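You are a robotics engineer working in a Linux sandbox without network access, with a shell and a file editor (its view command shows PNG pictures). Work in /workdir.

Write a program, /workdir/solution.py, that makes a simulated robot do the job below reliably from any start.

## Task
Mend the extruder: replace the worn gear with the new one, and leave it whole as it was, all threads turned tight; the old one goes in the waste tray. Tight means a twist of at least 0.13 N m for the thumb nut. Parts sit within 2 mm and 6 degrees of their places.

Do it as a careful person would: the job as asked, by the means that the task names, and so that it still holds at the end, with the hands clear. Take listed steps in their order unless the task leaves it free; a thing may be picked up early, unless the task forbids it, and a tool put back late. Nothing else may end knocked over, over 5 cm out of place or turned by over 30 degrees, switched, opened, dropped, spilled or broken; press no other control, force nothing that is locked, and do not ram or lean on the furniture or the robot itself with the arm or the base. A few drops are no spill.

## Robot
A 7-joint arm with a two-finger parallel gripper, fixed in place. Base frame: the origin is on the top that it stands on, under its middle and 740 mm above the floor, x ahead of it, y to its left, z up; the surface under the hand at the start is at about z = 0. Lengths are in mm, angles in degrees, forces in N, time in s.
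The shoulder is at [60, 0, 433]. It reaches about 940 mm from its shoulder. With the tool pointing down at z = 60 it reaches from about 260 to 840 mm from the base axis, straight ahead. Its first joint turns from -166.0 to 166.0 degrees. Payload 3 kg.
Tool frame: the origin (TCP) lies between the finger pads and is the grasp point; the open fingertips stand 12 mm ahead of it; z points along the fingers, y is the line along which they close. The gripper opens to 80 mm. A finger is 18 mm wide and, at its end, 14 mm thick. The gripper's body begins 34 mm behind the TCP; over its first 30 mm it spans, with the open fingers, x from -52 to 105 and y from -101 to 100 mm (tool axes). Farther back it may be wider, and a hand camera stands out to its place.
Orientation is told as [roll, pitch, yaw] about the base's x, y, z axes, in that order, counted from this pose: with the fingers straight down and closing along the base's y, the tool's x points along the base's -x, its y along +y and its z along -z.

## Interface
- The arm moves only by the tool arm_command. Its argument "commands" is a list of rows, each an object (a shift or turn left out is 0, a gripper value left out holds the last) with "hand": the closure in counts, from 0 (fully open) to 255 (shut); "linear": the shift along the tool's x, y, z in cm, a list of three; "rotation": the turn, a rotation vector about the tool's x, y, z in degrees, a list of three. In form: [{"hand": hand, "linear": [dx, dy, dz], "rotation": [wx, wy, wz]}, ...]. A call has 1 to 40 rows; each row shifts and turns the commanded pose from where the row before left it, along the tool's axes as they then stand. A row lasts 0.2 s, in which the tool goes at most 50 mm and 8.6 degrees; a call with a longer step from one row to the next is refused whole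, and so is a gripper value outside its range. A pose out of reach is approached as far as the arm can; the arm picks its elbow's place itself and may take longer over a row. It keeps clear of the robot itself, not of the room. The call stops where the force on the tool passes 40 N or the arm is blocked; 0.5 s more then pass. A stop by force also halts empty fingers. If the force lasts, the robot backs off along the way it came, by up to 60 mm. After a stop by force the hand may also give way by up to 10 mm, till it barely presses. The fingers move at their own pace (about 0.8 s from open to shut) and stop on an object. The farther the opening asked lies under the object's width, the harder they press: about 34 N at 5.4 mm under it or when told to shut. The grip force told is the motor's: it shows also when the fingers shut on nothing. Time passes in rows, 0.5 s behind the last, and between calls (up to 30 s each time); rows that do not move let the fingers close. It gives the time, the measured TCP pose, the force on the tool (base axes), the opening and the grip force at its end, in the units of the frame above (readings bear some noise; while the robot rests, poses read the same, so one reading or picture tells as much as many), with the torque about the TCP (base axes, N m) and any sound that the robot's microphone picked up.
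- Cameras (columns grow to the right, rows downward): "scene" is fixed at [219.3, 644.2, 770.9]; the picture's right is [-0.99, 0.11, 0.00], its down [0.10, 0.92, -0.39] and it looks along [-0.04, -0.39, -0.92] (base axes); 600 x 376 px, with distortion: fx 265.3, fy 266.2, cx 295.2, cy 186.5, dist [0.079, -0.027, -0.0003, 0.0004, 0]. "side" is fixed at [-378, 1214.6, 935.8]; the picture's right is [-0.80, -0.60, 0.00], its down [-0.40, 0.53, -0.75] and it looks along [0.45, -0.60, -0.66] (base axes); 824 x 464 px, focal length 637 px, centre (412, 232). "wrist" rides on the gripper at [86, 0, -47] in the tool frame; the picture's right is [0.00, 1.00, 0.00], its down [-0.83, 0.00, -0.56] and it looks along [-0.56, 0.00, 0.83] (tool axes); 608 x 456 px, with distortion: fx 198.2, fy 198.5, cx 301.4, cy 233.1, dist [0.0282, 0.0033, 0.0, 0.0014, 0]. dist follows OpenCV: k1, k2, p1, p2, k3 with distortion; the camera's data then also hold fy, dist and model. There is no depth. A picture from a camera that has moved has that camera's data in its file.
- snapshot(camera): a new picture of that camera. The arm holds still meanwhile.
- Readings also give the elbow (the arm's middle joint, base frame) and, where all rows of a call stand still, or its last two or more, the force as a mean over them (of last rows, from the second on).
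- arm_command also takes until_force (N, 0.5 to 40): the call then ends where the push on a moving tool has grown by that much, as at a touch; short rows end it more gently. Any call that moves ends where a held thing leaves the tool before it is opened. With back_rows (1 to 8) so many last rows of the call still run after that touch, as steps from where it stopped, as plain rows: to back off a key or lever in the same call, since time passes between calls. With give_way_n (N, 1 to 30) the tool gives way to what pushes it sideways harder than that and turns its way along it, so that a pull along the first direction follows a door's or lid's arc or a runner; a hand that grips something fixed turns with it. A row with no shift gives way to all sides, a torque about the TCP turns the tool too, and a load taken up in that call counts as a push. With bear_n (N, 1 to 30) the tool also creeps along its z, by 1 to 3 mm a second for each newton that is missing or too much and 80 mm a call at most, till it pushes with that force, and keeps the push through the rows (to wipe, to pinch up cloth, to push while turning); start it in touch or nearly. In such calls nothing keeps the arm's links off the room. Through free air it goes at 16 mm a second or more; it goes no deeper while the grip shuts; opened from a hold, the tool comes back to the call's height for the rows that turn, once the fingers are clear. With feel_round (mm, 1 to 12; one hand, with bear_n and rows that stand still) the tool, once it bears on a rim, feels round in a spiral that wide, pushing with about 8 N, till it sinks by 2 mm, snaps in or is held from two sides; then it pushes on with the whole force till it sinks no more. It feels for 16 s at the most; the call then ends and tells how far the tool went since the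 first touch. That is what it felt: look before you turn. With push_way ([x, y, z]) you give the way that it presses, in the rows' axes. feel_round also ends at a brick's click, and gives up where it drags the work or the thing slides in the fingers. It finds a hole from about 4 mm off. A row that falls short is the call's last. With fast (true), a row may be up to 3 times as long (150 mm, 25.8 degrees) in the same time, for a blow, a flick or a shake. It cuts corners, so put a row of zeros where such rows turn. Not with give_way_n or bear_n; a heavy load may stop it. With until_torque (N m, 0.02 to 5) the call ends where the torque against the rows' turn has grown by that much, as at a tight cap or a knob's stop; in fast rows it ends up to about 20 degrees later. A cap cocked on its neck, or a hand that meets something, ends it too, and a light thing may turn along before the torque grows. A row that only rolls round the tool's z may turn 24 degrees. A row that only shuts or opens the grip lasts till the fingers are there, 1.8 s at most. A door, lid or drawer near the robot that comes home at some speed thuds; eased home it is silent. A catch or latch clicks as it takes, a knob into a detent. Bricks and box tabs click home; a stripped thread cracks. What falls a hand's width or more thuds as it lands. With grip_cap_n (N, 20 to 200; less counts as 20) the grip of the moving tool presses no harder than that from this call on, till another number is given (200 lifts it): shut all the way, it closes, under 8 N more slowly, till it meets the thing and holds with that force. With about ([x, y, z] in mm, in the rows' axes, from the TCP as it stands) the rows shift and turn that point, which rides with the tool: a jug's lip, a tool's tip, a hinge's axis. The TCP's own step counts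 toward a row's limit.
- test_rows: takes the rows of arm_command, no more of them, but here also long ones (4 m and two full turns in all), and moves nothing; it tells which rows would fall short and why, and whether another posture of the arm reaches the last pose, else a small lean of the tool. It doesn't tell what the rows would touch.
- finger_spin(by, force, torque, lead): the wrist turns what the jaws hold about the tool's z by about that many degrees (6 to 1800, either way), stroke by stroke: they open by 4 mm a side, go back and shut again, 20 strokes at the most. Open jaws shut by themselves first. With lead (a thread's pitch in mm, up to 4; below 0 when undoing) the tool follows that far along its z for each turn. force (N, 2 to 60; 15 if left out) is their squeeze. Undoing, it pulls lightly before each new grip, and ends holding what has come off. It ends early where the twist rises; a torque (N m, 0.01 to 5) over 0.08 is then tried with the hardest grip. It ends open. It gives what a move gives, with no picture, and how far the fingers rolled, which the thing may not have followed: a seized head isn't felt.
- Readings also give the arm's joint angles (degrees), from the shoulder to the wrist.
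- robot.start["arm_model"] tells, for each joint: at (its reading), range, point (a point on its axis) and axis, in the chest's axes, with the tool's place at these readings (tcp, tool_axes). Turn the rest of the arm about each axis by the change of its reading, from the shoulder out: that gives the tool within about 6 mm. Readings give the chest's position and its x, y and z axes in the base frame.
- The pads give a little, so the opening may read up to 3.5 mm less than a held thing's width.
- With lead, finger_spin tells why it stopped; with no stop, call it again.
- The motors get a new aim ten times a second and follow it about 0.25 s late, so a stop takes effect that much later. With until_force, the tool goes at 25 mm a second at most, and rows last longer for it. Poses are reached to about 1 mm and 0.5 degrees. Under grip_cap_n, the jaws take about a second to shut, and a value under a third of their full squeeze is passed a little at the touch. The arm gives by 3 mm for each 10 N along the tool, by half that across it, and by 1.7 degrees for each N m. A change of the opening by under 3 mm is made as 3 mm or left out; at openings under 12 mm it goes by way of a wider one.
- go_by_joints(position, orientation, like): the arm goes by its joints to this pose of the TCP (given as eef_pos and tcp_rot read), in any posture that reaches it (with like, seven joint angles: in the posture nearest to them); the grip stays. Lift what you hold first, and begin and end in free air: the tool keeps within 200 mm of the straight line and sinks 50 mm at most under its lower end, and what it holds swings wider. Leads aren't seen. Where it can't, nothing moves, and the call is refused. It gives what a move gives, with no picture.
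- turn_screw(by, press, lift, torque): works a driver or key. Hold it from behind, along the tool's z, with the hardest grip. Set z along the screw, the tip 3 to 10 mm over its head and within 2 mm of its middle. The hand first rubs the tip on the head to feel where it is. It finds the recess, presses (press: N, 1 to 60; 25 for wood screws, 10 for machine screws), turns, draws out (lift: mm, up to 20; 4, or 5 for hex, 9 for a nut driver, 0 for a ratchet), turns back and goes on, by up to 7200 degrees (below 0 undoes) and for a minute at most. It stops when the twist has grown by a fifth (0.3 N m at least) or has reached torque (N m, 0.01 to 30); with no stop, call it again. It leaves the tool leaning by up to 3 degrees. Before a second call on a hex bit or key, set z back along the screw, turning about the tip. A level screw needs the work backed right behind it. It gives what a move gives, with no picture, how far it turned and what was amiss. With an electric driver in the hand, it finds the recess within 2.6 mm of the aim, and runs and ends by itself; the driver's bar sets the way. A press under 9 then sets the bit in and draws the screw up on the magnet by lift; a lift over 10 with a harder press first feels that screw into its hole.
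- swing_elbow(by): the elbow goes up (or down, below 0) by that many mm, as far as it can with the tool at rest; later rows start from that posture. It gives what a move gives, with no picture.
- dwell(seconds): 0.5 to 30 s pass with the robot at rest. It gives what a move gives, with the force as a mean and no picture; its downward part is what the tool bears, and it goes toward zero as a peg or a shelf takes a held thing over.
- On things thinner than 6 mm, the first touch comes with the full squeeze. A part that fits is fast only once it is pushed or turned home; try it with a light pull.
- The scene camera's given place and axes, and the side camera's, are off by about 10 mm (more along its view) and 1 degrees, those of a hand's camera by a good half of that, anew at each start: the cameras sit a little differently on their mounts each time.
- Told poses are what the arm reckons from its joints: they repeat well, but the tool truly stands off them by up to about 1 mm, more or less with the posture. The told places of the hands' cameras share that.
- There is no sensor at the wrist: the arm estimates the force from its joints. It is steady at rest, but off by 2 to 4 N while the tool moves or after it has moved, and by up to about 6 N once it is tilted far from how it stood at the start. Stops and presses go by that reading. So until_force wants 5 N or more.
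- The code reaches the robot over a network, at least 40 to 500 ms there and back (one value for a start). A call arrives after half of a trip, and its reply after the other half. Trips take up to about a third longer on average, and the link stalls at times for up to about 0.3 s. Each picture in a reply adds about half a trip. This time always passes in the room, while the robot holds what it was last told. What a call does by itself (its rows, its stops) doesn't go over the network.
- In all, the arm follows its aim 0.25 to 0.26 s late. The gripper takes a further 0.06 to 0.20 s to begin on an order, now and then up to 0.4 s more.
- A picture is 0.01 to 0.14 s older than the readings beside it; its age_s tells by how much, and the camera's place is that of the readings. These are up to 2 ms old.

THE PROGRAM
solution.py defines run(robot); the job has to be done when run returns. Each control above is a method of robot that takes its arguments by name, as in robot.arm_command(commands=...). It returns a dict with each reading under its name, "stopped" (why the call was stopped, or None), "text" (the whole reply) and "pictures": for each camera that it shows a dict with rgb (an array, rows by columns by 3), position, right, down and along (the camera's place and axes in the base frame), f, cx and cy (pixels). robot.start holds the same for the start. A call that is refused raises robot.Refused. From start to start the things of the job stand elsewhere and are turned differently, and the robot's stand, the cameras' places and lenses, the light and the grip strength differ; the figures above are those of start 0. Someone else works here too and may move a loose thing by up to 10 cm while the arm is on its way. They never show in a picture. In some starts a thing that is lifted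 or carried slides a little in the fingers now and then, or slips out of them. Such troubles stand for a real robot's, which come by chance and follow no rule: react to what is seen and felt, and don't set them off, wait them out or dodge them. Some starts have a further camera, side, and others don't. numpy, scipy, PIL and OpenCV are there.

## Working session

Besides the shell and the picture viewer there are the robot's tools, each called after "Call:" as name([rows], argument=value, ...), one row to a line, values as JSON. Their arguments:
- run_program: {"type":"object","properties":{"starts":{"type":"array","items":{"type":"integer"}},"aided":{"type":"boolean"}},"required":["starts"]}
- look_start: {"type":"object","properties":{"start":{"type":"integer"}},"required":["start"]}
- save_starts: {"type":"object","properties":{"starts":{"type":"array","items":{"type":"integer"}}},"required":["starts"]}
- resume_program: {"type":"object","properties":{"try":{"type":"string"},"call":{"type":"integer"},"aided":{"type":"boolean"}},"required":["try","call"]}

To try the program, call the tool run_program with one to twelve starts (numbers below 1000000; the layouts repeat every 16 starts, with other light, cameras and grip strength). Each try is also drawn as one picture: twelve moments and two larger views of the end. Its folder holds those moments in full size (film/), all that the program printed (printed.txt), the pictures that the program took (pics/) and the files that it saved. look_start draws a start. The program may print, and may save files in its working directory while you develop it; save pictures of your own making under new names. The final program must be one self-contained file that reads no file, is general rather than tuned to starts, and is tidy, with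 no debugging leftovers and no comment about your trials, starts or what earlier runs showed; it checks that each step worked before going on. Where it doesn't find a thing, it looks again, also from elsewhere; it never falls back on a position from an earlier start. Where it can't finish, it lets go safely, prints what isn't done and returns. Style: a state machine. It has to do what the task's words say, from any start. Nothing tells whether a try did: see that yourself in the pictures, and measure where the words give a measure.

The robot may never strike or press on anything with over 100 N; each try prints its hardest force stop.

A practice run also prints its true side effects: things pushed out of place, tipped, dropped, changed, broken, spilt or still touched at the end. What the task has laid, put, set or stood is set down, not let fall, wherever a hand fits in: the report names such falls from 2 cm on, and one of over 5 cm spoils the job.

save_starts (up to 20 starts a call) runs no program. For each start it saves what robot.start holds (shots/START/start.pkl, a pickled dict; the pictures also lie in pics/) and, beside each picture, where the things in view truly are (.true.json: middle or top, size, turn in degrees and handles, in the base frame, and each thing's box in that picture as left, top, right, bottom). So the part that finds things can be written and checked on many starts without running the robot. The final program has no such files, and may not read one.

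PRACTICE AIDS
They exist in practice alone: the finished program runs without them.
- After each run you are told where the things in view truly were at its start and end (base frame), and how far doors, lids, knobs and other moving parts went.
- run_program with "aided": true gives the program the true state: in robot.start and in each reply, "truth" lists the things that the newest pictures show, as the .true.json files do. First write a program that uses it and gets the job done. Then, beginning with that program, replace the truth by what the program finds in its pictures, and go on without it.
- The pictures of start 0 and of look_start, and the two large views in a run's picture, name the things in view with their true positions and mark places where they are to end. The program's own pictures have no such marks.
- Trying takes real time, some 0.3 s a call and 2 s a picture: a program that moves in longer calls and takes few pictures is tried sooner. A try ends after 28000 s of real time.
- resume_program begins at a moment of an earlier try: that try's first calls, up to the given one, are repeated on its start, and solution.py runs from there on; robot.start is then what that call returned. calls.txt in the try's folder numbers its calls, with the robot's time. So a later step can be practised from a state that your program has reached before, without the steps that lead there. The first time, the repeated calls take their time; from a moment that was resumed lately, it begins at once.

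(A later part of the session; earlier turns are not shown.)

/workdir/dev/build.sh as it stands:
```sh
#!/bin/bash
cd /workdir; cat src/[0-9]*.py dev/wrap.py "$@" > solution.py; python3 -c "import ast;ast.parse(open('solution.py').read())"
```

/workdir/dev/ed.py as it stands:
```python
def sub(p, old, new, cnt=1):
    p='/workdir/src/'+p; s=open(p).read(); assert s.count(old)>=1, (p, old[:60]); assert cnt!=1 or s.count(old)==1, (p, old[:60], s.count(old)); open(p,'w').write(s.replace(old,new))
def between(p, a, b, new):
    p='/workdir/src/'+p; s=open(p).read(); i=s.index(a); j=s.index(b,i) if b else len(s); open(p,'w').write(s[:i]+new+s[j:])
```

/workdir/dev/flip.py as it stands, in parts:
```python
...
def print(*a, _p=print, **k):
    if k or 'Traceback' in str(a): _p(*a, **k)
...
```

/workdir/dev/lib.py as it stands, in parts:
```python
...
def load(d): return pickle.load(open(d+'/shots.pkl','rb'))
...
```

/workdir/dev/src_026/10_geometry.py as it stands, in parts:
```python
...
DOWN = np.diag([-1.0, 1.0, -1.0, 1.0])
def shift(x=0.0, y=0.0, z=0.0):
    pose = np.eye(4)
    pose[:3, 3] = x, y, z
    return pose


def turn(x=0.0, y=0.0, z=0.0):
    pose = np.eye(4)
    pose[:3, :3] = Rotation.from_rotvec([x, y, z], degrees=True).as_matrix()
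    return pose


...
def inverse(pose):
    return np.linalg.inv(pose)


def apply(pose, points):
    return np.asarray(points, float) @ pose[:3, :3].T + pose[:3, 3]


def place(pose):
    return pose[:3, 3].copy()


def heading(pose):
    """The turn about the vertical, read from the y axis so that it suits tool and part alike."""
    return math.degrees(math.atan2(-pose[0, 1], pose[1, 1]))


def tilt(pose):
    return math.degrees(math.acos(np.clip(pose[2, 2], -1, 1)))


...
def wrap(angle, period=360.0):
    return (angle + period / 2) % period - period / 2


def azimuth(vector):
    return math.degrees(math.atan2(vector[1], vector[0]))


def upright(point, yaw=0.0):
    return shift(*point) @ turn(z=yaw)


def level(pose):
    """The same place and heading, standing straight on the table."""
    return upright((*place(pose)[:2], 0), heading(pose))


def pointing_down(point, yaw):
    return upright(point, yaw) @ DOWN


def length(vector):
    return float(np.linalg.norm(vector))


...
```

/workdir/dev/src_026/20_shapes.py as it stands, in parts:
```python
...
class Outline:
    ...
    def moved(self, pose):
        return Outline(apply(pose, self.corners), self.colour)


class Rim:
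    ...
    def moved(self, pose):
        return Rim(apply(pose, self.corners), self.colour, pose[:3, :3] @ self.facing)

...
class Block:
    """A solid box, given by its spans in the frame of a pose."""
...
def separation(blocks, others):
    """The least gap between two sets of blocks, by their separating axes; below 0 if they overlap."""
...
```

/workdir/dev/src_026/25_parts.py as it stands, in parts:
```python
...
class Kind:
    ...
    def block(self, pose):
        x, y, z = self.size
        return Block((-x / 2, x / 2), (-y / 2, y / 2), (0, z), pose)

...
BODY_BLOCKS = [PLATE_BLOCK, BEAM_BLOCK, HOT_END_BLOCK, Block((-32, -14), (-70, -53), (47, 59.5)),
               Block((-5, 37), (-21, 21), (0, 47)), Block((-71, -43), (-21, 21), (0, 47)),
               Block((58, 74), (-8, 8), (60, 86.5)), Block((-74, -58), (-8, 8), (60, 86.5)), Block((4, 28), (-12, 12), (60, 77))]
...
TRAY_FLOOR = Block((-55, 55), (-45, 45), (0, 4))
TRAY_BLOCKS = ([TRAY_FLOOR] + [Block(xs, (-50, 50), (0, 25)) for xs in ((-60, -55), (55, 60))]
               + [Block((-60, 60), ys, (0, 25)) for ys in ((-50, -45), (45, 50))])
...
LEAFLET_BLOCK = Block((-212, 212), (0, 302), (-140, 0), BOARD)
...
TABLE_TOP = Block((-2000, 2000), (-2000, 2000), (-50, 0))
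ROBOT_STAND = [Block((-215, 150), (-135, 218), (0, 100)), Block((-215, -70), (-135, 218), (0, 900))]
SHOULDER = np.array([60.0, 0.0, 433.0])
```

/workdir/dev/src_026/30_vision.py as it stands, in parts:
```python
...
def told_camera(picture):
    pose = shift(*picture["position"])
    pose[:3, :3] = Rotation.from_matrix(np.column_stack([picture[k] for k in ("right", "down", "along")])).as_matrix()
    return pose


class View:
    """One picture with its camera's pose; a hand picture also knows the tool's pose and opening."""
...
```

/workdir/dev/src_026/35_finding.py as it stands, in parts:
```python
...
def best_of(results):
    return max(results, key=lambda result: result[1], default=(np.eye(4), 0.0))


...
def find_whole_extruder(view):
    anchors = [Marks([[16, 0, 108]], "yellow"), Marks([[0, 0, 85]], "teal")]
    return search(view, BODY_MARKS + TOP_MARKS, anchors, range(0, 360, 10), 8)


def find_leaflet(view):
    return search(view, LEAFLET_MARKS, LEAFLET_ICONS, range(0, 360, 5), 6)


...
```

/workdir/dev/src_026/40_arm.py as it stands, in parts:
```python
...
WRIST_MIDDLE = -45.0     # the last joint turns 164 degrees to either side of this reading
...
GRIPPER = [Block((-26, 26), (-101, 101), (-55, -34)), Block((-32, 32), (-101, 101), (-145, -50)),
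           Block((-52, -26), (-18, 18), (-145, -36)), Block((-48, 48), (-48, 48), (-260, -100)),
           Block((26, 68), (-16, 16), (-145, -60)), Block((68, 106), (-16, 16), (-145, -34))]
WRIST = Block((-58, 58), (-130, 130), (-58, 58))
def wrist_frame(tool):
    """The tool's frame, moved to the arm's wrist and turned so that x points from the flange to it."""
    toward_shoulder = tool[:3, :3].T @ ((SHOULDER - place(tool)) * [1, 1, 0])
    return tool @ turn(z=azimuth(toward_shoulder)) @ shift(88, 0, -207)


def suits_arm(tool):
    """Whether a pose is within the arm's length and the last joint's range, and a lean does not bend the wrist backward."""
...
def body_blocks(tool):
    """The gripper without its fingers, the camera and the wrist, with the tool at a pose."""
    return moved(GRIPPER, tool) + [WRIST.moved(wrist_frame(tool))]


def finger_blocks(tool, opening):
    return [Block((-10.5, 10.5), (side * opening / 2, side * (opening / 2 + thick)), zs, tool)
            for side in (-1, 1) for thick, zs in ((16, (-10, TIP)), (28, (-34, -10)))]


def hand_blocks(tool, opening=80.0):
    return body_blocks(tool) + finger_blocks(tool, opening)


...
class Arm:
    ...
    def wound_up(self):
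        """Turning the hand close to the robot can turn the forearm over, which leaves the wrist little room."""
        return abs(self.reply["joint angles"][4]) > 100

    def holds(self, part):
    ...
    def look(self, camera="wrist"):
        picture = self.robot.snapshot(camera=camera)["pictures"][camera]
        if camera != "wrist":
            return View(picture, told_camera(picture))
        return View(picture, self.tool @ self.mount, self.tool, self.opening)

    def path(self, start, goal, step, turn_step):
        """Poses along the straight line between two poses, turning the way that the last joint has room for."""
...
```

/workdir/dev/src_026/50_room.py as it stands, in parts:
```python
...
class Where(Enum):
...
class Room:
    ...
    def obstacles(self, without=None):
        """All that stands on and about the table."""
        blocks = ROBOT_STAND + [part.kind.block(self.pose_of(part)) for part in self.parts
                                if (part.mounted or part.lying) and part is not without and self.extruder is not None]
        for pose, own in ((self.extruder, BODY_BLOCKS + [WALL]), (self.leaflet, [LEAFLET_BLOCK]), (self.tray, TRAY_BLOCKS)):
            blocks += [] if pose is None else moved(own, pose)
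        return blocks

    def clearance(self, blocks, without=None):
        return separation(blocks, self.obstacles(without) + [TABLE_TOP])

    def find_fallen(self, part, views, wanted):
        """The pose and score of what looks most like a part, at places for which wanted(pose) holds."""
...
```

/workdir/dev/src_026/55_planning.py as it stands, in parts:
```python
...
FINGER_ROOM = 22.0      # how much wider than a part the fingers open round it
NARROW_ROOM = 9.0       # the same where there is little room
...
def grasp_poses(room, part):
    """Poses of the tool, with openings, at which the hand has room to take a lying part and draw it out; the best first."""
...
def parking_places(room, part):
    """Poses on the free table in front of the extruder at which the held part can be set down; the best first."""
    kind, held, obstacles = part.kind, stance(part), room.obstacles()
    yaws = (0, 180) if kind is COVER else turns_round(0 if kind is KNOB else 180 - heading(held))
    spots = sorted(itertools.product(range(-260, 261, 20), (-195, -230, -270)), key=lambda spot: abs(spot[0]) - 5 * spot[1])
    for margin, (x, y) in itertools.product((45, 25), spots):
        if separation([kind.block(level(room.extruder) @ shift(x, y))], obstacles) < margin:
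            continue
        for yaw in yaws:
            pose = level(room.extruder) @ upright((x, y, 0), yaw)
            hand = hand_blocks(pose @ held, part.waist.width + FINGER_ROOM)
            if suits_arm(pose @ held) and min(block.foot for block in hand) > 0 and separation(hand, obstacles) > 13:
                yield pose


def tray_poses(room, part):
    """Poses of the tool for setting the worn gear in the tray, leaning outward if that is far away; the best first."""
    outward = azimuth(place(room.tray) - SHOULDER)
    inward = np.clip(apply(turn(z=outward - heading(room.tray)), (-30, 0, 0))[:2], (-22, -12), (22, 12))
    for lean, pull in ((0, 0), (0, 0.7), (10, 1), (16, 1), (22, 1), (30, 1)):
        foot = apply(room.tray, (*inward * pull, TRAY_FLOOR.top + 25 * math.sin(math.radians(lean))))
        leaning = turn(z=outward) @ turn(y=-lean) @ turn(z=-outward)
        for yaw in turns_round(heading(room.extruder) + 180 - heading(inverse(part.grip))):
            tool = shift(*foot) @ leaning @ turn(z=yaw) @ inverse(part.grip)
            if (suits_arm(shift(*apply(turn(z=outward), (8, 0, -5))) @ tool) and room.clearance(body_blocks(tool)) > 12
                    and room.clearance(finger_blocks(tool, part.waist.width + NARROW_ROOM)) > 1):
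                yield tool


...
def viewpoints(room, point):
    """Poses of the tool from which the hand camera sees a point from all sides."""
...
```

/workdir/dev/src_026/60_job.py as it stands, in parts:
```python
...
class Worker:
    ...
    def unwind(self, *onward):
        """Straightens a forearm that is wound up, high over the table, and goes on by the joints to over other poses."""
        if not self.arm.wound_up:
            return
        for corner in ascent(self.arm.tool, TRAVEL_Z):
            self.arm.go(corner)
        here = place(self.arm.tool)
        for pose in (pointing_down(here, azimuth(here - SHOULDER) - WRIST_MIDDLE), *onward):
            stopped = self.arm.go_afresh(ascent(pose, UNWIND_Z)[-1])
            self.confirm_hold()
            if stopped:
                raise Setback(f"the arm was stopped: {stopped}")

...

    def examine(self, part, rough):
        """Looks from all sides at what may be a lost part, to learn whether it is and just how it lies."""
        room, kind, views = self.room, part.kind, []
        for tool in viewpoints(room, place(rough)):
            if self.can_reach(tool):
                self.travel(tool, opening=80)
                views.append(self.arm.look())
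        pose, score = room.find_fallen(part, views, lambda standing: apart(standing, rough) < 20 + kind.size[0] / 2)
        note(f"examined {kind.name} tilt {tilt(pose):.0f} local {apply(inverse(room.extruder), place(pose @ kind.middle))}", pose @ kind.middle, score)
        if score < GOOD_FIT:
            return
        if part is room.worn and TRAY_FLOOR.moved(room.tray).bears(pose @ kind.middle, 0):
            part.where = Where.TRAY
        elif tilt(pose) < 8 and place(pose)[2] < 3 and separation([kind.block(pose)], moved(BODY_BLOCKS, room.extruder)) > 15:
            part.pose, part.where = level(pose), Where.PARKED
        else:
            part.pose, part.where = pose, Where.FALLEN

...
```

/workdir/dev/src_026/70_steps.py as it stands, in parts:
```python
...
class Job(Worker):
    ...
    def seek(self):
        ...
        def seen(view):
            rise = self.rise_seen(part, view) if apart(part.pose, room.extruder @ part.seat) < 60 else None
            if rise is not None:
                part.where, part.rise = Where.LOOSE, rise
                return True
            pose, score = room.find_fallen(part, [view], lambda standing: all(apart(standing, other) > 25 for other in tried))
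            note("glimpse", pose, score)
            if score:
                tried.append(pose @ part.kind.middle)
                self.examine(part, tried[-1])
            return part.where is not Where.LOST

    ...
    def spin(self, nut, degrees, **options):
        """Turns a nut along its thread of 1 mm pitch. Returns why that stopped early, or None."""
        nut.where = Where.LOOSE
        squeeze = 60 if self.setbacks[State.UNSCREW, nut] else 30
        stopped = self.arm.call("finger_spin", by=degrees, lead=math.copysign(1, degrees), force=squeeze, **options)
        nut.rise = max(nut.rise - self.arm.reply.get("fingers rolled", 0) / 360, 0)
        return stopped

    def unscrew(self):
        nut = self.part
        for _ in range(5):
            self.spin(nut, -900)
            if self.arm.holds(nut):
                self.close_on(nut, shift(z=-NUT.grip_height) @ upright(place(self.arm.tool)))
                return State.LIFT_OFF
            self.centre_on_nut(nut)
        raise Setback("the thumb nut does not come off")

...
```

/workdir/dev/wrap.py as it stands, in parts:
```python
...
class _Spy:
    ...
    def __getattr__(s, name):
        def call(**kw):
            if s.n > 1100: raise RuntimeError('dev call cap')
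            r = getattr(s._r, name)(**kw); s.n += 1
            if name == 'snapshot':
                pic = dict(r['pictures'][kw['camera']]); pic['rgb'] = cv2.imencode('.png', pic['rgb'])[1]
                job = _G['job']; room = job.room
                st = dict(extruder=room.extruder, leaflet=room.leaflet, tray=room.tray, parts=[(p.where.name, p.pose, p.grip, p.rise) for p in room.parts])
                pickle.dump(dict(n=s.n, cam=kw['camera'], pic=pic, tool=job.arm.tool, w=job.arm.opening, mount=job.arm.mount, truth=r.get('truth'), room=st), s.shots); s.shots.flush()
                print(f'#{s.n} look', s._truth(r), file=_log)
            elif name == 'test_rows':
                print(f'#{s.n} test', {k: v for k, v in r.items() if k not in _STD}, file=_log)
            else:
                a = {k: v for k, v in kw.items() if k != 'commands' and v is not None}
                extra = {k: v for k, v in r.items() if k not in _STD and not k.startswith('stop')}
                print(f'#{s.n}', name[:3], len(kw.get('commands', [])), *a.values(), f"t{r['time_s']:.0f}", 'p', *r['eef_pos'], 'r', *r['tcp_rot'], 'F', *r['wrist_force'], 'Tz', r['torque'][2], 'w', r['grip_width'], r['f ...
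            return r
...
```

```bash
cd /workdir; python3 - <<'E'
import sys; sys.path.insert(0,'dev')
from ed import *
sub('25_parts.py',"ROBOT_STAND = [Block((-215, 150), (-135, 218), (0, 100)), Block((-215, -70), (-135, 218), (0, 900))]",
 "ROBOT_STAND = [Block((-215, 150), (-135, 218), (0, 100)), Block((-205, -133), (147, 219), (0, 900))]   # its plate and its pole")
sub('40_arm.py','''    """The gripper without its fingers, the camera and the wrist, with the tool at a pose."""
    return moved(GRIPPER, tool) + [WRIST.moved(wrist_frame(tool))]
''','''    """The gripper without its fingers, the camera, the wrist and the arm's links, with the tool at a pose."""
    wrist = wrist_frame(tool)
    to_wrist = (place(wrist) - SHOULDER)[:2]
    links = Block((0, length(to_wrist)), (-80, 80), (0, 400), upright(SHOULDER, azimuth(to_wrist)))
    return moved(GRIPPER, tool) + [WRIST.moved(wrist), links]
''')
sub('40_arm.py','''        """Turning the hand close to the robot can turn the forearm over, which leaves the wrist little room."""
        return abs(self.reply["joint angles"][4]) > 100
''','''        """A twisted upper arm swings the elbow out sideways, and a turned-over forearm leaves the wrist little room."""
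        return abs(self.reply["joint angles"][2]) > 75 or abs(self.reply["joint angles"][4]) > 100
''')
sub('60_job.py','"""Straightens a forearm that is wound up, high','"""Straightens an arm that is wound up, high')
sub('60_job.py','''    def examine(self, part, rough):
        """Looks from all sides at what may be a lost part, to learn whether it is and just how it lies."""''','''    def examine(self, part, rough, glimpse):
        """Looks from all sides at what may be a lost part, to learn whether it is and just how it lies."""''')
sub('60_job.py','''                views.append(self.arm.look())
        pose, score = room.find_fallen(''','''                views.append(self.arm.look())
        views += [glimpse] if len(views) < 2 else []
        pose, score = room.find_fallen(''')
sub('70_steps.py','self.examine(part, tried[-1])','self.examine(part, tried[-1], view)')
sub('70_steps.py','''        for _ in range(5):
            self.spin(nut, -900)''','''        for _ in range(7):
            self.spin(nut, -900)''')
sub('55_planning.py','''        if separation([kind.block(level(room.extruder) @ shift(x, y))], obstacles) < margin:
            continue
''','''        standing = level(room.extruder) @ shift(x, y)
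        from_above = hand_blocks(standing @ pointing_down((0, 0, kind.grip_height), 180), kind.waists[0].width + FINGER_ROOM)
        if separation([kind.block(standing)], obstacles) < margin or separation(from_above, obstacles) < 13:
            continue
''')
sub('55_planning.py','pose = level(room.extruder) @ upright((x, y, 0), yaw)','pose = standing @ turn(z=yaw)')
sub('55_planning.py','for lean, pull in ((0, 0), (0, 0.7), (10, 1), (16, 1), (22, 1), (30, 1)):','for lean, pull in itertools.product((0, 10, 16, 22, 28), (0, 0.4, 0.7, 1)):')
s=open('dev/wrap.py').read()
s=s.replace("""'J', *[int(r['joint angles'][k]) for k in (2, 4, 5)],""","""'J', *[int(r['joint angles'][k]) for k in (0, 1, 2, 4, 5)], 'E', int(np.hypot(r['elbow'][0] + 168, r['elbow'][1] - 183)),""")
open('dev/wrap.py','w').write(s)
E
cd dev; cat > t44.py <<'E'
from lib import *
import json
from multiprocessing import Pool
LAY={0:((220,251),(234,525),-90),1:((306,122),(501,170),-135),2:((-1,390),(184,525),-90),3:((138,349),(134,525),-90),4:((327,309),(284,525),-90),5:((285,88),(466,206),-135),6:((241,253),(284,475),-90),7:((243,357),(234,525),-90),8:((353,292),(284,475),-90),9:((184,316),(234,475),-90),10:((143,321),(184,525),-90),11:((142,385),(284,475),-90),12:((418,108),(607,206),-135),13:((15,309),(184,525),-90),14:((45,305),(134,475),-90),15:((237,298),(234,475),-90)}
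def leaflet(s):
    st=pickle.load(open(f'/workdir/shots/{s}/start.pkl','rb'))
    return best_of(find_leaflet(View(p,told_camera(p),None)) for n,p in st['pictures'].items() if n!='wrist')[0]
def one(s):
    rng=np.random.default_rng(s); g,e,yaw=LAY[s]; out=[]
    room=Room(); room.extruder=upright((*e,0),yaw); room.tray=room.extruder@shift(-250,30); room.leaflet=leaflet(s)
    room.new.where=Where.PARKED; room.new.pose=upright((*g,0),0)
    loc=lambda p: tuple(int(v) for v in apply(inverse(room.extruder),place(p))[:2].round())
    out.append(f'{s}: gear{loc(room.new.pose)} leaf{loc(room.leaflet)}')
    for part in room.parts[:4]:
        part.where=Where.HAND; part.grip=inverse(pointing_down((0,0,part.kind.grip_height),180))
        p=next(parking_places(room,part),None); part.pose=p; part.where=Where.PARKED
        out.append(f'{loc(p)}b{azimuth(place(p)-SHOULDER):.0f}r{length((place(p)-SHOULDER)[:2]):.0f}')
    part=room.worn; part.where=Where.HAND; part.grip=inverse(pointing_down((0,0,part.kind.grip_height),180))
    t0=room.tray; res=[]
    for k in range(13):
        room.tray=t0 if k==0 else shift(*apply(turn(z=30*k),(rng.uniform(50,100),0,0)))@t0
        if k and separation(moved(TRAY_BLOCKS,room.tray),moved(BODY_BLOCKS,room.extruder)+[LEAFLET_BLOCK.moved(room.leaflet)])<0: continue
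        t=next(tray_poses(room,part),None); res.append('X%.0f'%length((place(room.tray)-SHOULDER)[:2]) if t is None else '%.0f'%tilt(t@DOWN))
    out.append('tray '+','.join(res)); room.tray=t0; part.where=Where.TRAY
    part=room.new; p0=part.pose; res=[]
    for k in range(13):
        part.pose=p0 if k==0 else shift(*apply(turn(z=30*k),(rng.uniform(50,100),0,0)))@p0
        if separation([part.kind.block(part.pose)],room.obstacles(without=part))<5: continue
        t=next(grasp_poses(room,part),None); nv=len(list(viewpoints(room,place(part.pose)+[0,0,11])))
        res.append(('X' if t is None else '%.0f'%tilt(t[0]@DOWN))+f'/{nv}')
    out.append('\n     new '+','.join(res)); part.where=Where.SEAT; res=[]
    for part in (room.cover,*room.nuts,room.knob):
        t=next(grasp_poses(room,part),None); res.append('X' if t is None else '%.0f'%tilt(t[0]@DOWN)); part.where=Where.SEAT
    out.append('repick '+','.join(res))
    return ' '.join(out)
if __name__=='__main__':
    with Pool(4) as p:
        for o in p.imap(one,range(16)): print(o,flush=True)
E
time timeout 550 python3 t44.py
```

```text
0: gear(274, -14) leaf(69, 133) (0, -195)b92r525 (-80, -195)b92r605 (80, -195)b93r445 (-220, -195)b92r745 tray 10,X861,X863,22,16,16,0,0,0,0,10,10 
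     new 0/4,0/4,0/4,0/4,0/4,0/4,51/4,54/4,0/4,0/4,0/4,0/4 repick 0,0,0,0
1: gear(172, -104) leaf(84, 129) (0, -195)b45r432 (-80, -195)b45r512 (80, -195)b46r352 (-220, -195)b45r652 tray 0,10,10,0,0,0,0,0,0,0,0,0 
     new 0/4,0/4,0/4,0/4,0/4,0/4,0/4,0/4,0/4,0/4,0/4 repick 0,0,0,0
2: gear(135, -185) leaf(96, 90) (0, -195)b98r530 (-80, -195)b97r609 (-160, -195)b96r689 (-200, -270)b101r740 tray 10,X833,X852,X879,16,10,0,0,0,0,X769,X803 
     new 0/4,0/4,0/4,0/4,0/4,0/4,9/0,21/0,15/0,0/0,0/4,0/4,0/4 repick 0,0,0,0
3: gear(176, 4) leaf(-54, 145) (0, -195)b103r539 (-80, -195)b101r617 (80, -195)b105r461 (-220, -195)b99r755 tray 0,10,16,X871,22,10,0,0,0,0,0 
     new 0/4,0/4,0/4,0/4,0/4,0/4,0/4,0/4,0/4 repick 0,0,0,0
4: gear(216, 43) leaf(127, 119) (0, -195)b87r526 (-80, -195)b87r606 (80, -195)b86r446 (-220, -195)b88r746 tray 10,X890,X890,X910,22,16,10,0,0,0,16,22 
     new 0/4,0/4,0/4,0/4,0/4,0/4,0/4 repick 0,0,0,0
5: gear(211, -45) leaf(-91, 176) (0, -195)b52r436 (-80, -195)b51r516 (80, -195)b54r357 (-220, -195)b50r655 tray 0,10,0,0,0,0,0,0,0,0,0,0,0 
     new 0/4,0/4,0/4,0/4,0/4,0/4,0/4,0/4,0/4,0/4,0/4 repick 0,0,0,0
6: gear(222, -43) leaf(76, 144) (0, -195)b87r476 (-80, -195)b87r556 (80, -195)b86r396 (-220, -195)b88r696 tray 0,16,16,16,10,10,0,0,0,0,0,10 
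     new 0/4,0/4,0/4,0/4,18/4,39/4,0/4,0/4,0/4,0/4 repick 0,0,0,0
7: gear(168, 9) leaf(118, 142) (0, -195)b92r525 (-80, -195)b92r605 (80, -195)b93r445 (-220, -195)b92r745 tray 10,X861,X893,X888,22,10,0,0,0,0,0,10 
     new 0/4,0/4,0/4,0/4,0/4,0/4,0/4,0/4 repick 0,0,0,0
8: gear(183, 69) leaf(16, 169) (0, -195)b87r476 (-80, -195)b87r556 (80, -195)b86r396 (-220, -195)b88r696 tray 0,16,X866,16,16,10,0,0,0,0,0,0,10 
     new 0/4,0/4,0/4,0/4,0/4,0/4,0/4,0/4,0/4,0/4,0/4 repick 0,0,0,0
9: gear(159, -50) leaf(112, 157) (0, -195)b93r475 (-80, -195)b92r555 (80, -195)b93r396 (-220, -195)b92r695 tray 0,16,10,16,10,0,0,0,0,0,0,0 
     new 0/4,0/4,0/4,0/4,0/4,18/4,0/4,0/4,0/4 repick 0,0,0,0
10: gear(204, -41) leaf(30, 137) (0, -195)b98r530 (-80, -195)b97r609 (80, -195)b99r451 (-220, -195)b95r748 tray 10,28,22,X880,16,10,0,0,0,0,0,10 
     new 0/4,0/4,0/4,0/4,0/4,45/4,0/4,0/4,0/4 repick 0,0,0,0
11: gear(90, -142) leaf(-92, 146) (0, -195)b87r476 (-80, -195)b87r556 (-160, -195)b87r636 (-200, -270)b94r677 tray 0,10,22,22,10,0,0,0,0,0,0 
     new 0/4,0/4,0/4,0/4,0/4,0/4,0/4,0/4,0/4 repick 0,0,0,0
12: gear(203, -64) leaf(42, 123) (0, -195)b40r534 (-80, -195)b41r614 (80, -195)b39r455 (-220, -195)b41r754 tray 16,X890,X910,22,16,10,0,0,10,22,X857,X898 
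     new 0/4,0/4,0/4,0/4,0/4,0/4,0/4,0/4,0/4,0/4,0/4 repick 0,0,0,0
13: gear(216, -169) leaf(76, 144) (0, -195)b98r530 (-80, -195)b97r609 (80, -195)b99r451 (-220, -195)b95r748 tray 10,X854,X878,X879,16,10,0,0,0,0,X813 
     new 0/4,0/4,0/4,0/4,0/0,15/0,30/0,45/0,45/4,0/4 repick 0,0,0,0
14: gear(170, -89) leaf(126, 113) (0, -195)b104r490 (-80, -195)b102r568 (-160, -195)b101r646 (-200, -270)b106r703 tray 0,X792,10,10,10,0,0,0,0,0,X672,X705,X742 
     new 0/4,0/4,0/0,30/0,48/0,51/0,39/4,18/4 repick 0,0,0,0
15: gear(177, 3) leaf(125, 117) (0, -195)b93r475 (-80, -195)b92r555 (80, -195)b93r396 (-220, -195)b92r695 tray 0,10,16,10,10,0,0,0,0,0,0,0 
     new 0/4,0/4,0/4,33/4,48/4,0/4,0/4,0/4 repick 0,0,0,0
real	0m14.341s
user	0m26.705s
sys	0m0.525s
```

```bash
cd /workdir/dev; cat > t43.py <<'E'
from t44 import *
s=2; g,e,yaw=LAY[s]
room=Room(); room.extruder=upright((*e,0),yaw); room.leaflet=leaflet(s)
part=room.worn; part.where=Where.HAND; part.grip=inverse(pointing_down((0,0,part.kind.grip_height),180))
for dx,dy in ((0,0),(55,32),(35,60),(0,60),(0,75)):
  room.tray=shift(dx,dy)@room.extruder@shift(-250,30); print(dx,dy,length((place(room.tray)-SHOULDER)[:2]))
  outward = azimuth(place(room.tray) - SHOULDER)
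  inward = np.clip(apply(turn(z=outward - heading(room.tray)), (-30, 0, 0))[:2], (-22, -12), (22, 12))
  for lean, pull in ((16,1),(22, 0.7),(22,1), (28, 0.7),(28, 1)):
    foot = apply(room.tray, (*inward * pull, TRAY_FLOOR.top + 25 * math.sin(math.radians(lean))))
    leaning = turn(z=outward) @ turn(y=-lean) @ turn(z=-outward)
    out=[]
    for yaw in range(0,360,45):
        tool = shift(*foot) @ leaning @ turn(z=yaw) @ inverse(part.grip)
        t2=shift(*apply(turn(z=outward), (8, 0, -5))) @ tool
        out.append(f"{heading(tool):.0f}:{int(suits_arm(t2))},{room.clearance(body_blocks(tool)):.0f},{room.clearance(finger_blocks(tool, part.waist.width + NARROW_ROOM)):.0f}")
    print('  ',lean,pull,'reach %.0f'%length(place(wrist_frame(t2))-SHOULDER),' '.join(out))
E
python3 t43.py
```

```text
0 0 790.152516923157
   16 1 reach 667 -180:1,17,-5 -134:1,22,-3 -90:0,22,5 -46:0,22,-3 0:1,17,-5 46:1,22,-3 90:1,13,5 134:1,17,-3
   22 0.7 reach 660 -179:1,10,-1 -133:1,16,2 -91:0,16,7 -47:0,16,2 1:1,10,-1 47:1,16,2 89:1,5,7 133:1,16,2
   22 1 reach 654 -179:1,4,-7 -133:1,18,-4 -91:0,18,5 -47:0,18,-5 1:1,4,-7 47:1,18,-4 89:1,-1,5 133:1,14,-5
   28 0.7 reach 650 -179:0,-5,-2 -132:0,5,0 -91:0,5,6 -48:0,5,-0 1:0,-5,-2 48:0,5,0 89:0,-10,6 132:0,5,-0
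   28 1 reach 643 -179:0,-11,-8 -132:0,5,-5 -91:0,5,5 -48:0,5,-6 1:0,-11,-8 48:0,5,-5 89:0,-15,5 132:0,5,-6
55 32 833.6246157593956
   16 1 reach 708 -179:1,-17,-5 -134:1,-17,-3 -91:0,-17,3 -46:0,-17,-3 1:1,-17,-5 46:1,-17,-3 89:1,-17,3 134:1,-17,-3
   22 0.7 reach 700 -179:1,-20,-1 -133:1,-20,2 -91:0,-20,5 -47:0,-20,2 1:1,-20,-1 47:1,-20,2 89:1,-20,5 133:1,-20,2
   22 1 reach 694 -179:1,-19,-7 -133:1,-19,-4 -91:0,-19,3 -47:0,-19,-5 1:1,-19,-7 47:1,-19,-4 89:1,-19,3 133:1,-19,-5
   28 0.7 reach 689 -178:1,-22,-2 -132:1,-22,1 -92:0,-22,5 -48:0,-22,-0 2:1,-22,-2 48:1,-22,1 88:1,-22,5 132:1,-22,-0
   28 1 reach 683 -178:1,-20,-8 -132:1,-20,-5 -92:0,-20,3 -48:0,-20,-6 2:1,-20,-8 48:1,-20,-5 88:1,-20,3 132:1,-20,-6
35 60 856.122654763907
   16 1 reach 730 -180:0,-2,-5 -134:0,-2,-3 -90:0,-2,4 -46:0,-2,-3 0:0,-2,-5 46:0,-2,-3 90:0,-2,4 134:0,-2,-3
   22 0.7 reach 722 -179:0,-7,-1 -133:0,-7,2 -91:0,-7,6 -47:0,-7,2 1:0,-7,-1 47:0,-7,2 89:0,-7,6 133:0,-7,2
   22 1 reach 715 -179:1,-5,-7 -133:1,-5,-4 -91:0,-5,4 -47:0,-5,-5 1:1,-5,-7 47:1,-5,-4 89:1,-5,4 133:1,-5,-5
   28 0.7 reach 710 -178:1,-10,-2 -132:1,-10,1 -91:0,-10,6 -48:0,-10,-0 2:1,-10,-2 48:1,-10,1 89:1,-10,6 132:1,-10,-0
   28 1 reach 704 -178:1,-8,-8 -132:1,-8,-5 -91:0,-8,4 -48:0,-8,-6 2:1,-8,-8 48:1,-8,-5 89:1,-8,4 132:1,-8,-6
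0 60 849.0824459379667
   16 1 reach 723 -180:0,23,-5 -134:0,23,-3 -90:0,23,6 -46:0,23,-3 0:0,23,-5 46:0,23,-3 90:0,23,6 134:0,23,-3
   22 0.7 reach 715 -179:1,17,-1 -133:1,17,2 -91:1,17,7 -47:0,17,2 1:1,17,-1 47:1,17,2 89:1,17,7 133:1,17,2
   22 1 reach 709 -179:1,13,-7 -133:1,13,-4 -91:1,13,5 -47:0,13,-5 1:1,13,-7 47:1,13,-4 89:1,13,5 133:1,13,-5
   28 0.7 reach 704 -179:1,1,-2 -132:1,1,0 -91:1,1,7 -48:0,1,-0 1:1,1,-2 48:1,1,0 89:1,1,7 132:1,1,-0
   28 1 reach 698 -179:1,-5,-8 -132:1,-5,-5 -91:1,-5,5 -48:0,-5,-6 1:1,-5,-8 48:1,-5,-5 89:1,-5,5 132:1,-5,-6
0 75 863.8379477656674
   16 1 reach 737 -180:0,23,-5 -134:0,23,-3 -90:0,23,6 -46:0,23,-3 0:0,23,-5 46:0,23,-3 90:0,23,6 134:0,23,-3
   22 0.7 reach 729 -179:0,17,-1 -133:0,17,2 -91:0,17,7 -47:0,17,2 1:0,17,-1 47:0,17,2 89:0,17,7 133:0,17,2
   22 1 reach 723 -179:0,18,-7 -133:0,18,-4 -91:0,18,6 -47:0,18,-5 1:0,18,-7 47:0,18,-4 89:0,18,6 133:0,18,-5
   28 0.7 reach 718 -179:0,11,-2 -132:0,11,0 -91:0,11,7 -48:0,11,-0 1:0,11,-2 48:0,11,0 89:0,11,7 132:0,11,-0
   28 1 reach 712 -179:1,9,-8 -132:1,9,-5 -91:1,9,5 -48:0,9,-6 1:1,9,-8 48:1,9,-5 89:1,9,5 132:1,9,-6
```

```bash
cd /workdir; python3 - <<'E'
import glob,re,os
import numpy as np
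for f in sorted(glob.glob('runs/*/log.txt')):
    t=open(f).read(); out=[]
    for k in ('tray','extruder','leaflet'):
        v=np.array([[int(a) for a in m] for m in re.findall(k+r'\[\((-?\d+),(-?\d+),',t)])
        if len(v) and np.ptp(v,axis=0).max()>15: out.append(f'{k} {v[0]}->{v[-1]}')
    v=np.array([[int(a) for a in m] for m in re.findall(r'new\[\((-?\d+),(-?\d+),11,',t)])
    if len(v)>1 and np.ptp(v,axis=0).max()>15: out.append(f'new {v[0]}->{v[-1]}')
    if 'truth' in t or 'nut[' in t: print(os.path.basename(os.path.dirname(f)),out)
E
```

```text
012_start0 []
013_start1 []
013_start2 []
013_start4 []
013_start5 []
013_start6 []
015_start10 []
015_start11 []
015_start12 []
015_start13 []
015_start14 []
015_start15 []
015_start2 []
015_start3 []
015_start6 []
015_start7 []
015_start8 []
015_start9 []
017_start14 []
017_start4 []
017_start8 []
017_start9 []
019_start0 ['new [221 251]->[145 600]']
019_start1 []
019_start2 []
019_start4 []
020_start0 []
020_start3 []
020_start6 []
020_start9 ['new [ 40 476]->[-37 315]']
021_start1 ['new [305 122]->[240 176]']
021_start2 []
021_start5 []
022_start4 ['new [189 461]->[ 89 458]']
025_start1 ['new [443 221]->[434 379]']
025_start5 ['new [214  93]->[400 414]']
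027_start108 []
027_start109 []
027_start110 []
```

```bash
cd /workdir; python3 - <<'E'
import sys; sys.path.insert(0,'dev')
from ed import *
between('55_planning.py','def viewpoints(room, point):',None,'''def viewpoints(room, point):
    """Poses of the tool from which the hand camera sees a point from all sides."""
    outward = (point - SHOULDER)[:2]
    spots = [apply(upright((*SHOULDER[:2], point[2]), azimuth(outward) - aside), (np.clip(length(outward), 280, 740), 0, height))
             for aside in (0, 7, 14) for height in range(80, 300, 20)]
    for yaw in azimuth(outward) - WRIST_MIDDLE + np.array([-135, -45, 45, 135]):
        tools = (pointing_down(spot, yaw) for spot in spots)
        yield from itertools.islice((tool for tool in tools if room.clearance(hand_blocks(tool)) > 20), 1)


''')
E
cd dev; timeout 550 python3 t44.py | grep -A1 '^2:\|^13\|^14' | grep new; cd ..; bash dev/build.sh
```

```text
     new 0/4,0/4,0/4,0/4,0/4,0/4,9/4,21/4,15/4,0/4,0/4,0/4,0/4 repick 0,0,0,0
     new 0/4,0/4,0/4,0/4,0/4,15/4,30/4,45/0,45/4,0/4 repick 0,0,0,0
     new 0/4,0/4,0/4,30/4,48/4,51/4,39/4,18/4 repick 0,0,0,0
```

Call:
save_starts(starts=[200,201,202,203,204,205,206,207,208,209,210,211,212,213,214,215,216,217,218,219])

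```text
shots/200: start.pkl, pics/000_scene.true.json, pics/000_wrist.true.json, pics/000_side.true.json
shots/201: start.pkl, pics/000_scene.true.json, pics/000_wrist.true.json, pics/000_side.true.json
shots/202: start.pkl, pics/000_scene.true.json, pics/000_wrist.true.json, pics/000_side.true.json
shots/203: start.pkl, pics/000_scene.true.json, pics/000_wrist.true.json, pics/000_side.true.json
shots/204: start.pkl, pics/000_scene.true.json, pics/000_wrist.true.json, pics/000_side.true.json
shots/205: start.pkl, pics/000_scene.true.json, pics/000_wrist.true.json, pics/000_side.true.json
shots/206: start.pkl, pics/000_scene.true.json, pics/000_wrist.true.json, pics/000_side.true.json
shots/207: start.pkl, pics/000_scene.true.json, pics/000_wrist.true.json, pics/000_side.true.json
shots/208: start.pkl, pics/000_scene.true.json, pics/000_wrist.true.json, pics/000_side.true.json
shots/209: start.pkl, pics/000_scene.true.json, pics/000_wrist.true.json, pics/000_side.true.json
shots/210: start.pkl, pics/000_scene.true.json, pics/000_wrist.true.json, pics/000_side.true.json
shots/211: start.pkl, pics/000_scene.true.json, pics/000_wrist.true.json, pics/000_side.true.json
shots/212: start.pkl, pics/000_scene.true.json, pics/000_wrist.true.json, pics/000_side.true.json
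shots/213: start.pkl, pics/000_scene.true.json, pics/000_wrist.true.json, pics/000_side.true.json
shots/214: start.pkl, pics/000_scene.true.json, pics/000_wrist.true.json, pics/000_side.true.json
shots/215: start.pkl, pics/000_scene.true.json, pics/000_wrist.true.json, pics/000_side.true.json
shots/216: start.pkl, pics/000_scene.true.json, pics/000_wrist.true.json, pics/000_side.true.json
shots/217: start.pkl, pics/000_scene.true.json, pics/000_wrist.true.json, pics/000_side.true.json
shots/218: start.pkl, pics/000_scene.true.json, pics/000_wrist.true.json, pics/000_side.true.json
shots/219: start.pkl, pics/000_scene.true.json, pics/000_wrist.true.json, pics/000_side.true.json
```

```bash
cd /workdir/dev; cat > t45.py <<'E'
from t44 import *
for s in range(200,220):
    st=pickle.load(open(f'/workdir/shots/{s}/start.pkl','rb'))
    views={n:View(p,told_camera(p),None) for n,p in st['pictures'].items()}
    res={n:find_whole_extruder(v) for n,v in views.items()}
    g,e,yaw=LAY[s%16]
    print(s,s%16,st['eef_pos'],st['tcp_rot'],[int(j) for j in st['joint angles']],int(np.hypot(st['elbow'][0]+168,st['elbow'][1]-183)),' '.join(f"{n[:2]}:{sc:.2f}/{length(place(p)[:2]-e):.0f}/{wrap(heading(p)-yaw):.0f}" for n,(p,sc) in res.items()))
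E
timeout 550 python3 t45.py
```

```text
200 8 [495.3, 169.9, 324.5] [0.0, 0.0, 0.1] [18, -4, 2, 141, 0, 43, 21] 323 sc:0.75/7/0 wr:0.41/162/-146 si:0.90/1/0
201 9 [158.7, 399.9, 372.3] [0.0, 0.0, -0.1] [74, -19, 1, 148, 0, 50, 75] 301 sc:0.70/10/-0 wr:0.91/9/-0 si:0.87/3/0
202 10 [-182.8, 479.5, 353.8] [0.0, 0.0, 0.1] [125, 3, -9, 126, 0, 50, 116] 201 sc:0.82/8/-0 wr:0.67/25/1 si:0.87/9/-1
203 11 [-58.6, 406.3, 320.3] [-0.1, 0.1, 0.0] [63, -15, 43, 149, 15, 43, 94] 245 sc:0.62/19/-0 wr:0.88/9/2 si:0.86/7/1
204 12 [464.7, -151.1, 367.0] [0.0, -0.1, 0.0] [4, -16, -24, 145, -8, 50, -13] 305 sc:0.88/5/1 wr:0.84/6/0 si:0.90/14/-1
205 13 [359.7, 291.1, 299.0] [0.0, 0.0, 0.0] [41, -9, 2, 151, 0, 37, 43] 295 sc:0.93/2/0 wr:0.44/248/19 si:0.88/2/-0
206 14 [266.4, 329.2, 369.2] [0.0, 0.0, 0.1] [56, -23, 1, 152, 0, 50, 57] 299 sc:0.91/8/0 wr:0.69/5/0 si:0.87/3/-1
207 15 [25.0, 433.3, 344.8] [0.0, 0.0, 0.1] [55, -15, 39, 146, 13, 47, 84] 244 sc:0.79/8/-1 wr:0.93/4/1 si:0.88/26/1
208 0 [316.5, 366.8, 273.2] [-0.2, -0.1, 0.3] [54, -1, 0, 146, 0, 34, 55] 296 sc:0.94/13/0 wr:0.92/1/1 si:0.88/7/-0
209 1 [281.2, 422.3, 369.2] [0.0, 0.0, 0.0] [59, -7, 3, 137, 0, 50, 62] 284 sc:0.87/9/-0 wr:0.83/3/-3 si:0.86/4/-0
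210 2 [472.9, 299.2, 350.4] [0.0, 0.0, 0.0] [35, 0, 0, 132, 0, 48, 36] 322 sc:0.89/3/0 wr:0.36/139/0 si:0.89/7/1
211 3 [180.5, 450.7, 331.3] [0.0, 0.0, 0.0] [71, -5, 3, 141, 0, 44, 74] 273 sc:0.97/6/-1 wr:0.96/3/-0 si:0.87/5/-1
212 4 [82.4, 449.2, 291.3] [0.0, 0.0, 0.0] [73, -3, 14, 146, 1, 37, 86] 255 sc:0.74/8/-1 wr:0.91/8/2 si:0.88/4/-0
213 5 [357.4, 328.2, 305.4] [0.0, 0.0, 0.0] [45, -6, 2, 146, 0, 39, 47] 297 sc:0.91/15/-0 wr:0.89/4/-1 si:0.87/9/-1
214 6 [470.6, 119.7, 358.9] [0.0, -0.1, 0.0] [14, -15, 2, 146, 0, 48, 15] 288 sc:0.92/10/0 wr:0.40/76/-163 si:0.85/19/-1
215 7 [34.3, 523.0, 328.4] [0.0, 0.0, 0.1] [93, 3, 0, 130, 0, 45, 92] 237 sc:0.84/11/-2 wr:0.86/10/-1 si:0.87/7/-1
216 8 [251.0, 415.3, 292.2] [0.2, -0.1, 0.1] [63, -2, 2, 144, 0, 37, 65] 283 sc:0.85/3/-1 wr:0.91/7/-0 si:0.85/12/-2
217 9 [27.8, 533.2, 278.6] [-0.1, 0.0, 0.1] [112, 11, -19, 130, 5, 39, 89] 205 sc:0.79/4/-2 wr:0.91/10/-3 si:0.84/7/-1
218 10 [-76.3, 415.6, 350.7] [-0.1, 0.1, 0.1] [72, -15, 36, 145, 12, 48, 98] 256 sc:0.92/8/-1 wr:0.90/3/1 si:0.89/11/1
219 11 [-95.5, 322.0, 275.2] [0.0, 0.1, 0.0] [48, -47, 75, 158, 59, 56, 73] 295 sc:0.74/14/0 wr:0.82/7/-2 si:0.90/12/0
```

Call:
run_program(starts=[108,109,110], aided=true)

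```text
start 108: the program ran to its end; ended at 1211 s after 320 calls; force stops 0; side effects: none; picture: runs/029_start108/film.png
truly, at the start (base frame, mm): new gear middle [418.0, 108.0, 11.0], turned 21.0 degrees; gear cover middle [607.0, 206.0, 91.0], turned -135.0 degrees; thumb nut middle [654.0, 252.0, 102.0], turned -135.0 degrees; thumb nut middle [561.0, 159.0, 102.0], turned -135.0 degrees; feed knob middle [596.0, 194.0, 105.0], turned -135.0 degrees; worn gear middle [620.0, 219.0, 75.0], turned -128.0 degrees; scrap top [805.0, 361.0, 4.0], turned -135.0 degrees; leaflet middle [730.0, 2.0, 133.0], turned -147.0 degrees; geared extruder middle [604.0, 209.0, 53.0], turned -135.0 degrees
truly, at the end (base frame, mm): new gear middle [619.0, 220.0, 75.0], turned 22.0 degrees; gear cover middle [606.0, 206.0, 91.0], turned -135.0 degrees; thumb nut middle [652.0, 253.0, 102.0], turned 7.0 degrees; thumb nut middle [559.0, 160.0, 102.0], turned 9.0 degrees; feed knob middle [595.0, 195.0, 105.0], turned -135.0 degrees; worn gear middle [790.0, 355.0, 15.0], turned -128.0 degrees; scrap top [805.0, 361.0, 4.0], turned -135.0 degrees; geared extruder middle [602.0, 210.0, 53.0], turned -135.0 degrees; leaflet middle [730.0, 2.0, 133.0], turned -147.0 degrees; waste tray middle [805.0, 361.0, 13.0], turned -135.0 degrees
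The new gear is in, the extruder is together again and the worn gear is in the waste tray.

start 109: the program ran to its end; ended at 1112 s after 272 calls; force stops 0; side effects: none; picture: runs/029_start109/film.png
truly, at the start (base frame, mm): new gear middle [15.0, 309.0, 11.0], turned -81.0 degrees; gear cover middle [184.0, 525.0, 91.0], turned -90.0 degrees; thumb nut middle [184.0, 591.0, 102.0], turned -90.0 degrees; thumb nut middle [184.0, 459.0, 102.0], turned -90.0 degrees; feed knob middle [184.0, 509.0, 105.0], turned -90.0 degrees; worn gear middle [184.0, 543.0, 75.0], turned -82.0 degrees; scrap top [214.0, 775.0, 4.0], turned -90.0 degrees; leaflet middle [419.0, 467.0, 133.0], turned -85.0 degrees
truly, at the end (base frame, mm): new gear middle [182.0, 543.0, 75.0], turned 114.0 degrees; gear cover middle [182.0, 525.0, 91.0], turned -89.0 degrees; thumb nut middle [182.0, 591.0, 102.0], turned 51.0 degrees; thumb nut middle [183.0, 459.0, 102.0], turned 41.0 degrees; feed knob middle [183.0, 509.0, 105.0], turned -89.0 degrees; worn gear middle [213.0, 774.0, 15.0], turned -80.0 degrees; scrap top [214.0, 774.0, 4.0], turned -90.0 degrees; geared extruder middle [178.0, 525.0, 53.0], turned -90.0 degrees; leaflet middle [419.0, 467.0, 133.0], turned -85.0 degrees; waste tray middle [214.0, 774.0, 13.0], turned -90.0 degrees
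The new gear is in, the extruder is together again and the worn gear is in the waste tray.

start 110: the program ran to its end; ended at 26 s after 24 calls; force stops 0; side effects: none; picture: runs/029_start110/film.png
truly, at the start (base frame, mm): new gear middle [45.0, 305.0, 11.0], turned 1.0 degrees; gear cover middle [134.0, 475.0, 91.0], turned -90.0 degrees; thumb nut middle [134.0, 541.0, 102.0], turned -90.0 degrees; thumb nut middle [134.0, 409.0, 102.0], turned -90.0 degrees; feed knob middle [134.0, 459.0, 105.0], turned -90.0 degrees; worn gear middle [134.0, 493.0, 75.0], turned -82.0 degrees; scrap top [164.0, 725.0, 4.0], turned -90.0 degrees; geared extruder middle [129.0, 475.0, 53.0], turned -90.0 degrees
truly, at the end (base frame, mm): new gear middle [45.0, 305.0, 11.0], turned 1.0 degrees; gear cover middle [134.0, 475.0, 91.0], turned -90.0 degrees; thumb nut middle [134.0, 541.0, 102.0], turned -90.0 degrees; thumb nut middle [134.0, 409.0, 102.0], turned -90.0 degrees; feed knob middle [134.0, 459.0, 105.0], turned -90.0 degrees; worn gear middle [134.0, 493.0, 75.0], turned -82.0 degrees; scrap top [164.0, 725.0, 4.0], turned -90.0 degrees; geared extruder middle [129.0, 475.0, 53.0], turned -90.0 degrees
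SURVEY: it found no way there; nothing moved
RECOVER: it found no way there; nothing moved
RECOVER: it found no way there; nothing moved
RECOVER: it found no way there; nothing moved
RECOVER: it found no way there; nothing moved
RECOVER: it found no way there; nothing moved
RECOVER: it found no way there; nothing moved
GIVE_UP: it found no way there; nothing moved
Not done: the worn gear is not in the waste tray.
Not done: the new gear is not fitted.
```

```bash
cd /workdir; head -20 runs/029_start110/log.txt | cut -c1-250; for r in 029_start108 029_start109; do grep -c 'go_' runs/$r/log.txt;  grep -o ' E [0-9]*' runs/$r/log.txt | sort -k2 -n | head -1; done; grep '^!!' runs/029_start10[89]/log.txt; grep -n "go_" runs/02[2-5]*/log.txt | cut -c1-260 | head
```

```text
== SURVEY 
#1 arm 4 t2 p -160.9 347.5 330.9 r 0.0 0.0 0.0 F 0.0 0.1 0.0 Tz 0.0 w 80.1 0.0 J 22 64 104 -63 76 E 452   
#2 arm 4 t3 p -160.9 347.5 330.9 r 0.0 0.0 0.0 F -0.1 0.0 0.0 Tz -0.01 w 80.1 0.1 J 22 64 104 -63 76 E 452   
!! it found no way there; nothing moved
== RECOVER 
#3 arm 4 t5 p -160.9 347.5 330.9 r 0.0 0.0 0.0 F -0.1 0.0 0.0 Tz 0.0 w 80.1 0.1 J 22 64 104 -63 76 E 452   
#4 arm 4 t6 p -160.9 347.5 330.9 r 0.0 0.0 0.0 F 0.0 0.0 0.0 Tz 0.0 w 80.1 0.0 J 22 64 104 -63 76 E 452   
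!! it found no way there; nothing moved
== RECOVER 
#5 arm 4 t8 p -160.9 347.5 330.9 r 0.0 0.0 0.0 F -0.1 0.0 0.0 Tz 0.01 w 80.1 0.0 J 22 64 104 -63 76 E 452   
#6 arm 4 t10 p -160.9 347.5 330.9 r 0.0 0.0 0.0 F -0.1 0.0 0.0 Tz 0.0 w 80.1 0.0 J 22 64 104 -63 76 E 452   
!! it found no way there; nothing moved
== RECOVER 
#7 arm 4 t11 p -160.9 347.5 330.9 r 0.0 0.0 0.0 F 0.0 0.0 0.0 Tz 0.01 w 80.1 0.1 J 22 64 104 -63 76 E 452   
#8 arm 4 t13 p -160.9 347.5 330.9 r 0.0 0.0 0.0 F 0.0 0.0 0.0 Tz 0.0 w 80.1 0.0 J 22 64 104 -63 76 E 452   
!! it found no way there; nothing moved
== RECOVER 
#9 arm 4 t14 p -160.9 347.5 330.9 r 0.0 0.0 0.0 F 0.0 0.1 0.0 Tz 0.01 w 80.1 0.0 J 22 64 104 -63 76 E 452   
#10 arm 4 t16 p -160.9 347.5 330.9 r 0.0 0.0 0.0 F 0.0 0.0 0.0 Tz 0.01 w 80.1 0.0 J 22 64 104 -63 76 E 452   
!! it found no way there; nothing moved
0
 E 326
2
 E 209
runs/024_start1/log.txt:3:#3 go_ 0 [344, 194, 250] [0, 0, 60] [35, 0, 0, 130, 0, 20, -25] t165 p 344.1 194.2 249.8 r 0.2 0.0 59.9 F 1.2 -0.1 -1.0 Tz 0.1 w 46.8 0.0 J 35 19 29   
runs/025_start1/log.txt:50:#34 go_ 0 [343.3, 198.7, 280.0] [0.0, 0.0, 80.0449223687336] [35.044922368733594, 0, 0, 140, 0, 40, -45.0] t68 p 342.8 199.1 279.7 r 0.1 0.0 80.1 F 2.2 0.0 0.9 Tz 0.03 w 79.8 0.0 J -19 -11 34   
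runs/025_start1/log.txt:268:#180 go_ 0 [364.5, 151.7, 280.0] [0.0, 0.0, 71.48219944375957] [26.482199443759576, 0, 0, 140, 0, 40, -45.0] t391 p 363.9 151.7 279.9 r 0.0 0.0 71.4 F 1.0 0.9 -1.0 Tz 0.06 w 25.0 38.1 J 20 12 35   new[(364,151,266,131,0)]
runs/025_start1/log.txt:288:#195 go_ 0 [442.8, 219.7, 280.0] [0.0, 0.0, 74.85276159963263] [29.852761599632615, 0, 0, 140, 0, 40, -45.0] t423 p 442.7 219.4 279.5 r -0.2 -0.2 74.7 F 3.1 -0.4 -1.2 Tz -0.15 w 80.0 0.2 J 0 0 34   
runs/025_start5/log.txt:369:#257 go_ 0 [376.0333868134364, 125.39098220856609, 280.0] [0.0, 0.0, 66.64144467752546] [21.641444677525445, 0, 0, 140, 0, 40, -45.0] t550 p 376.3 125.3 280.3 r -0.1 -0.1 66.9 F -0.8 1.3 -1.4 Tz -0.02 w 46.8 0.1 J 25 15 35   
runs/025_start5/log.txt:385:#273 go_ 0 [352.08607931938144, 174.02793530876608, 280.0] [0.0, 0.0, 75.78692721491822] [30.786927214918222, 0, 0, 140, 0, 40, -45.0] t583 p 351.6 174.1 280.5 r -0.2 0.0 75.8 F -1.0 1.7 -2.0 Tz -0.11 w 80.0 0.0 J -22 -14 35   
runs/025_start5/log.txt:419:#300 go_ 0 [353.3, 173.0, 280.0] [0.0, 0.0, 75.53379375722525] [30.533793757225244, 0, 0, 140, 0, 40, -45.0] t642 p 353.3 172.7 279.8 r 0.0 0.1 75.4 F -0.6 0.8 -1.0 Tz -0.05 w 25.0 31.7 J -23 -15 35   new[(353,173,266,-15,0)]
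runs/025_start5/log.txt:722:#524 go_ 0 [305.3, 236.1, 280.0] [0.0, 0.0, 88.90515784684605] [43.90515784684606, 0, 0, 140, 0, 40, -45.0] t1289 p 305.3 236.4 280.1 r -0.1 -0.1 88.8 F -0.2 1.6 0.0 Tz -0.04 w 80.0 0.1 J -17 -10 34   
```

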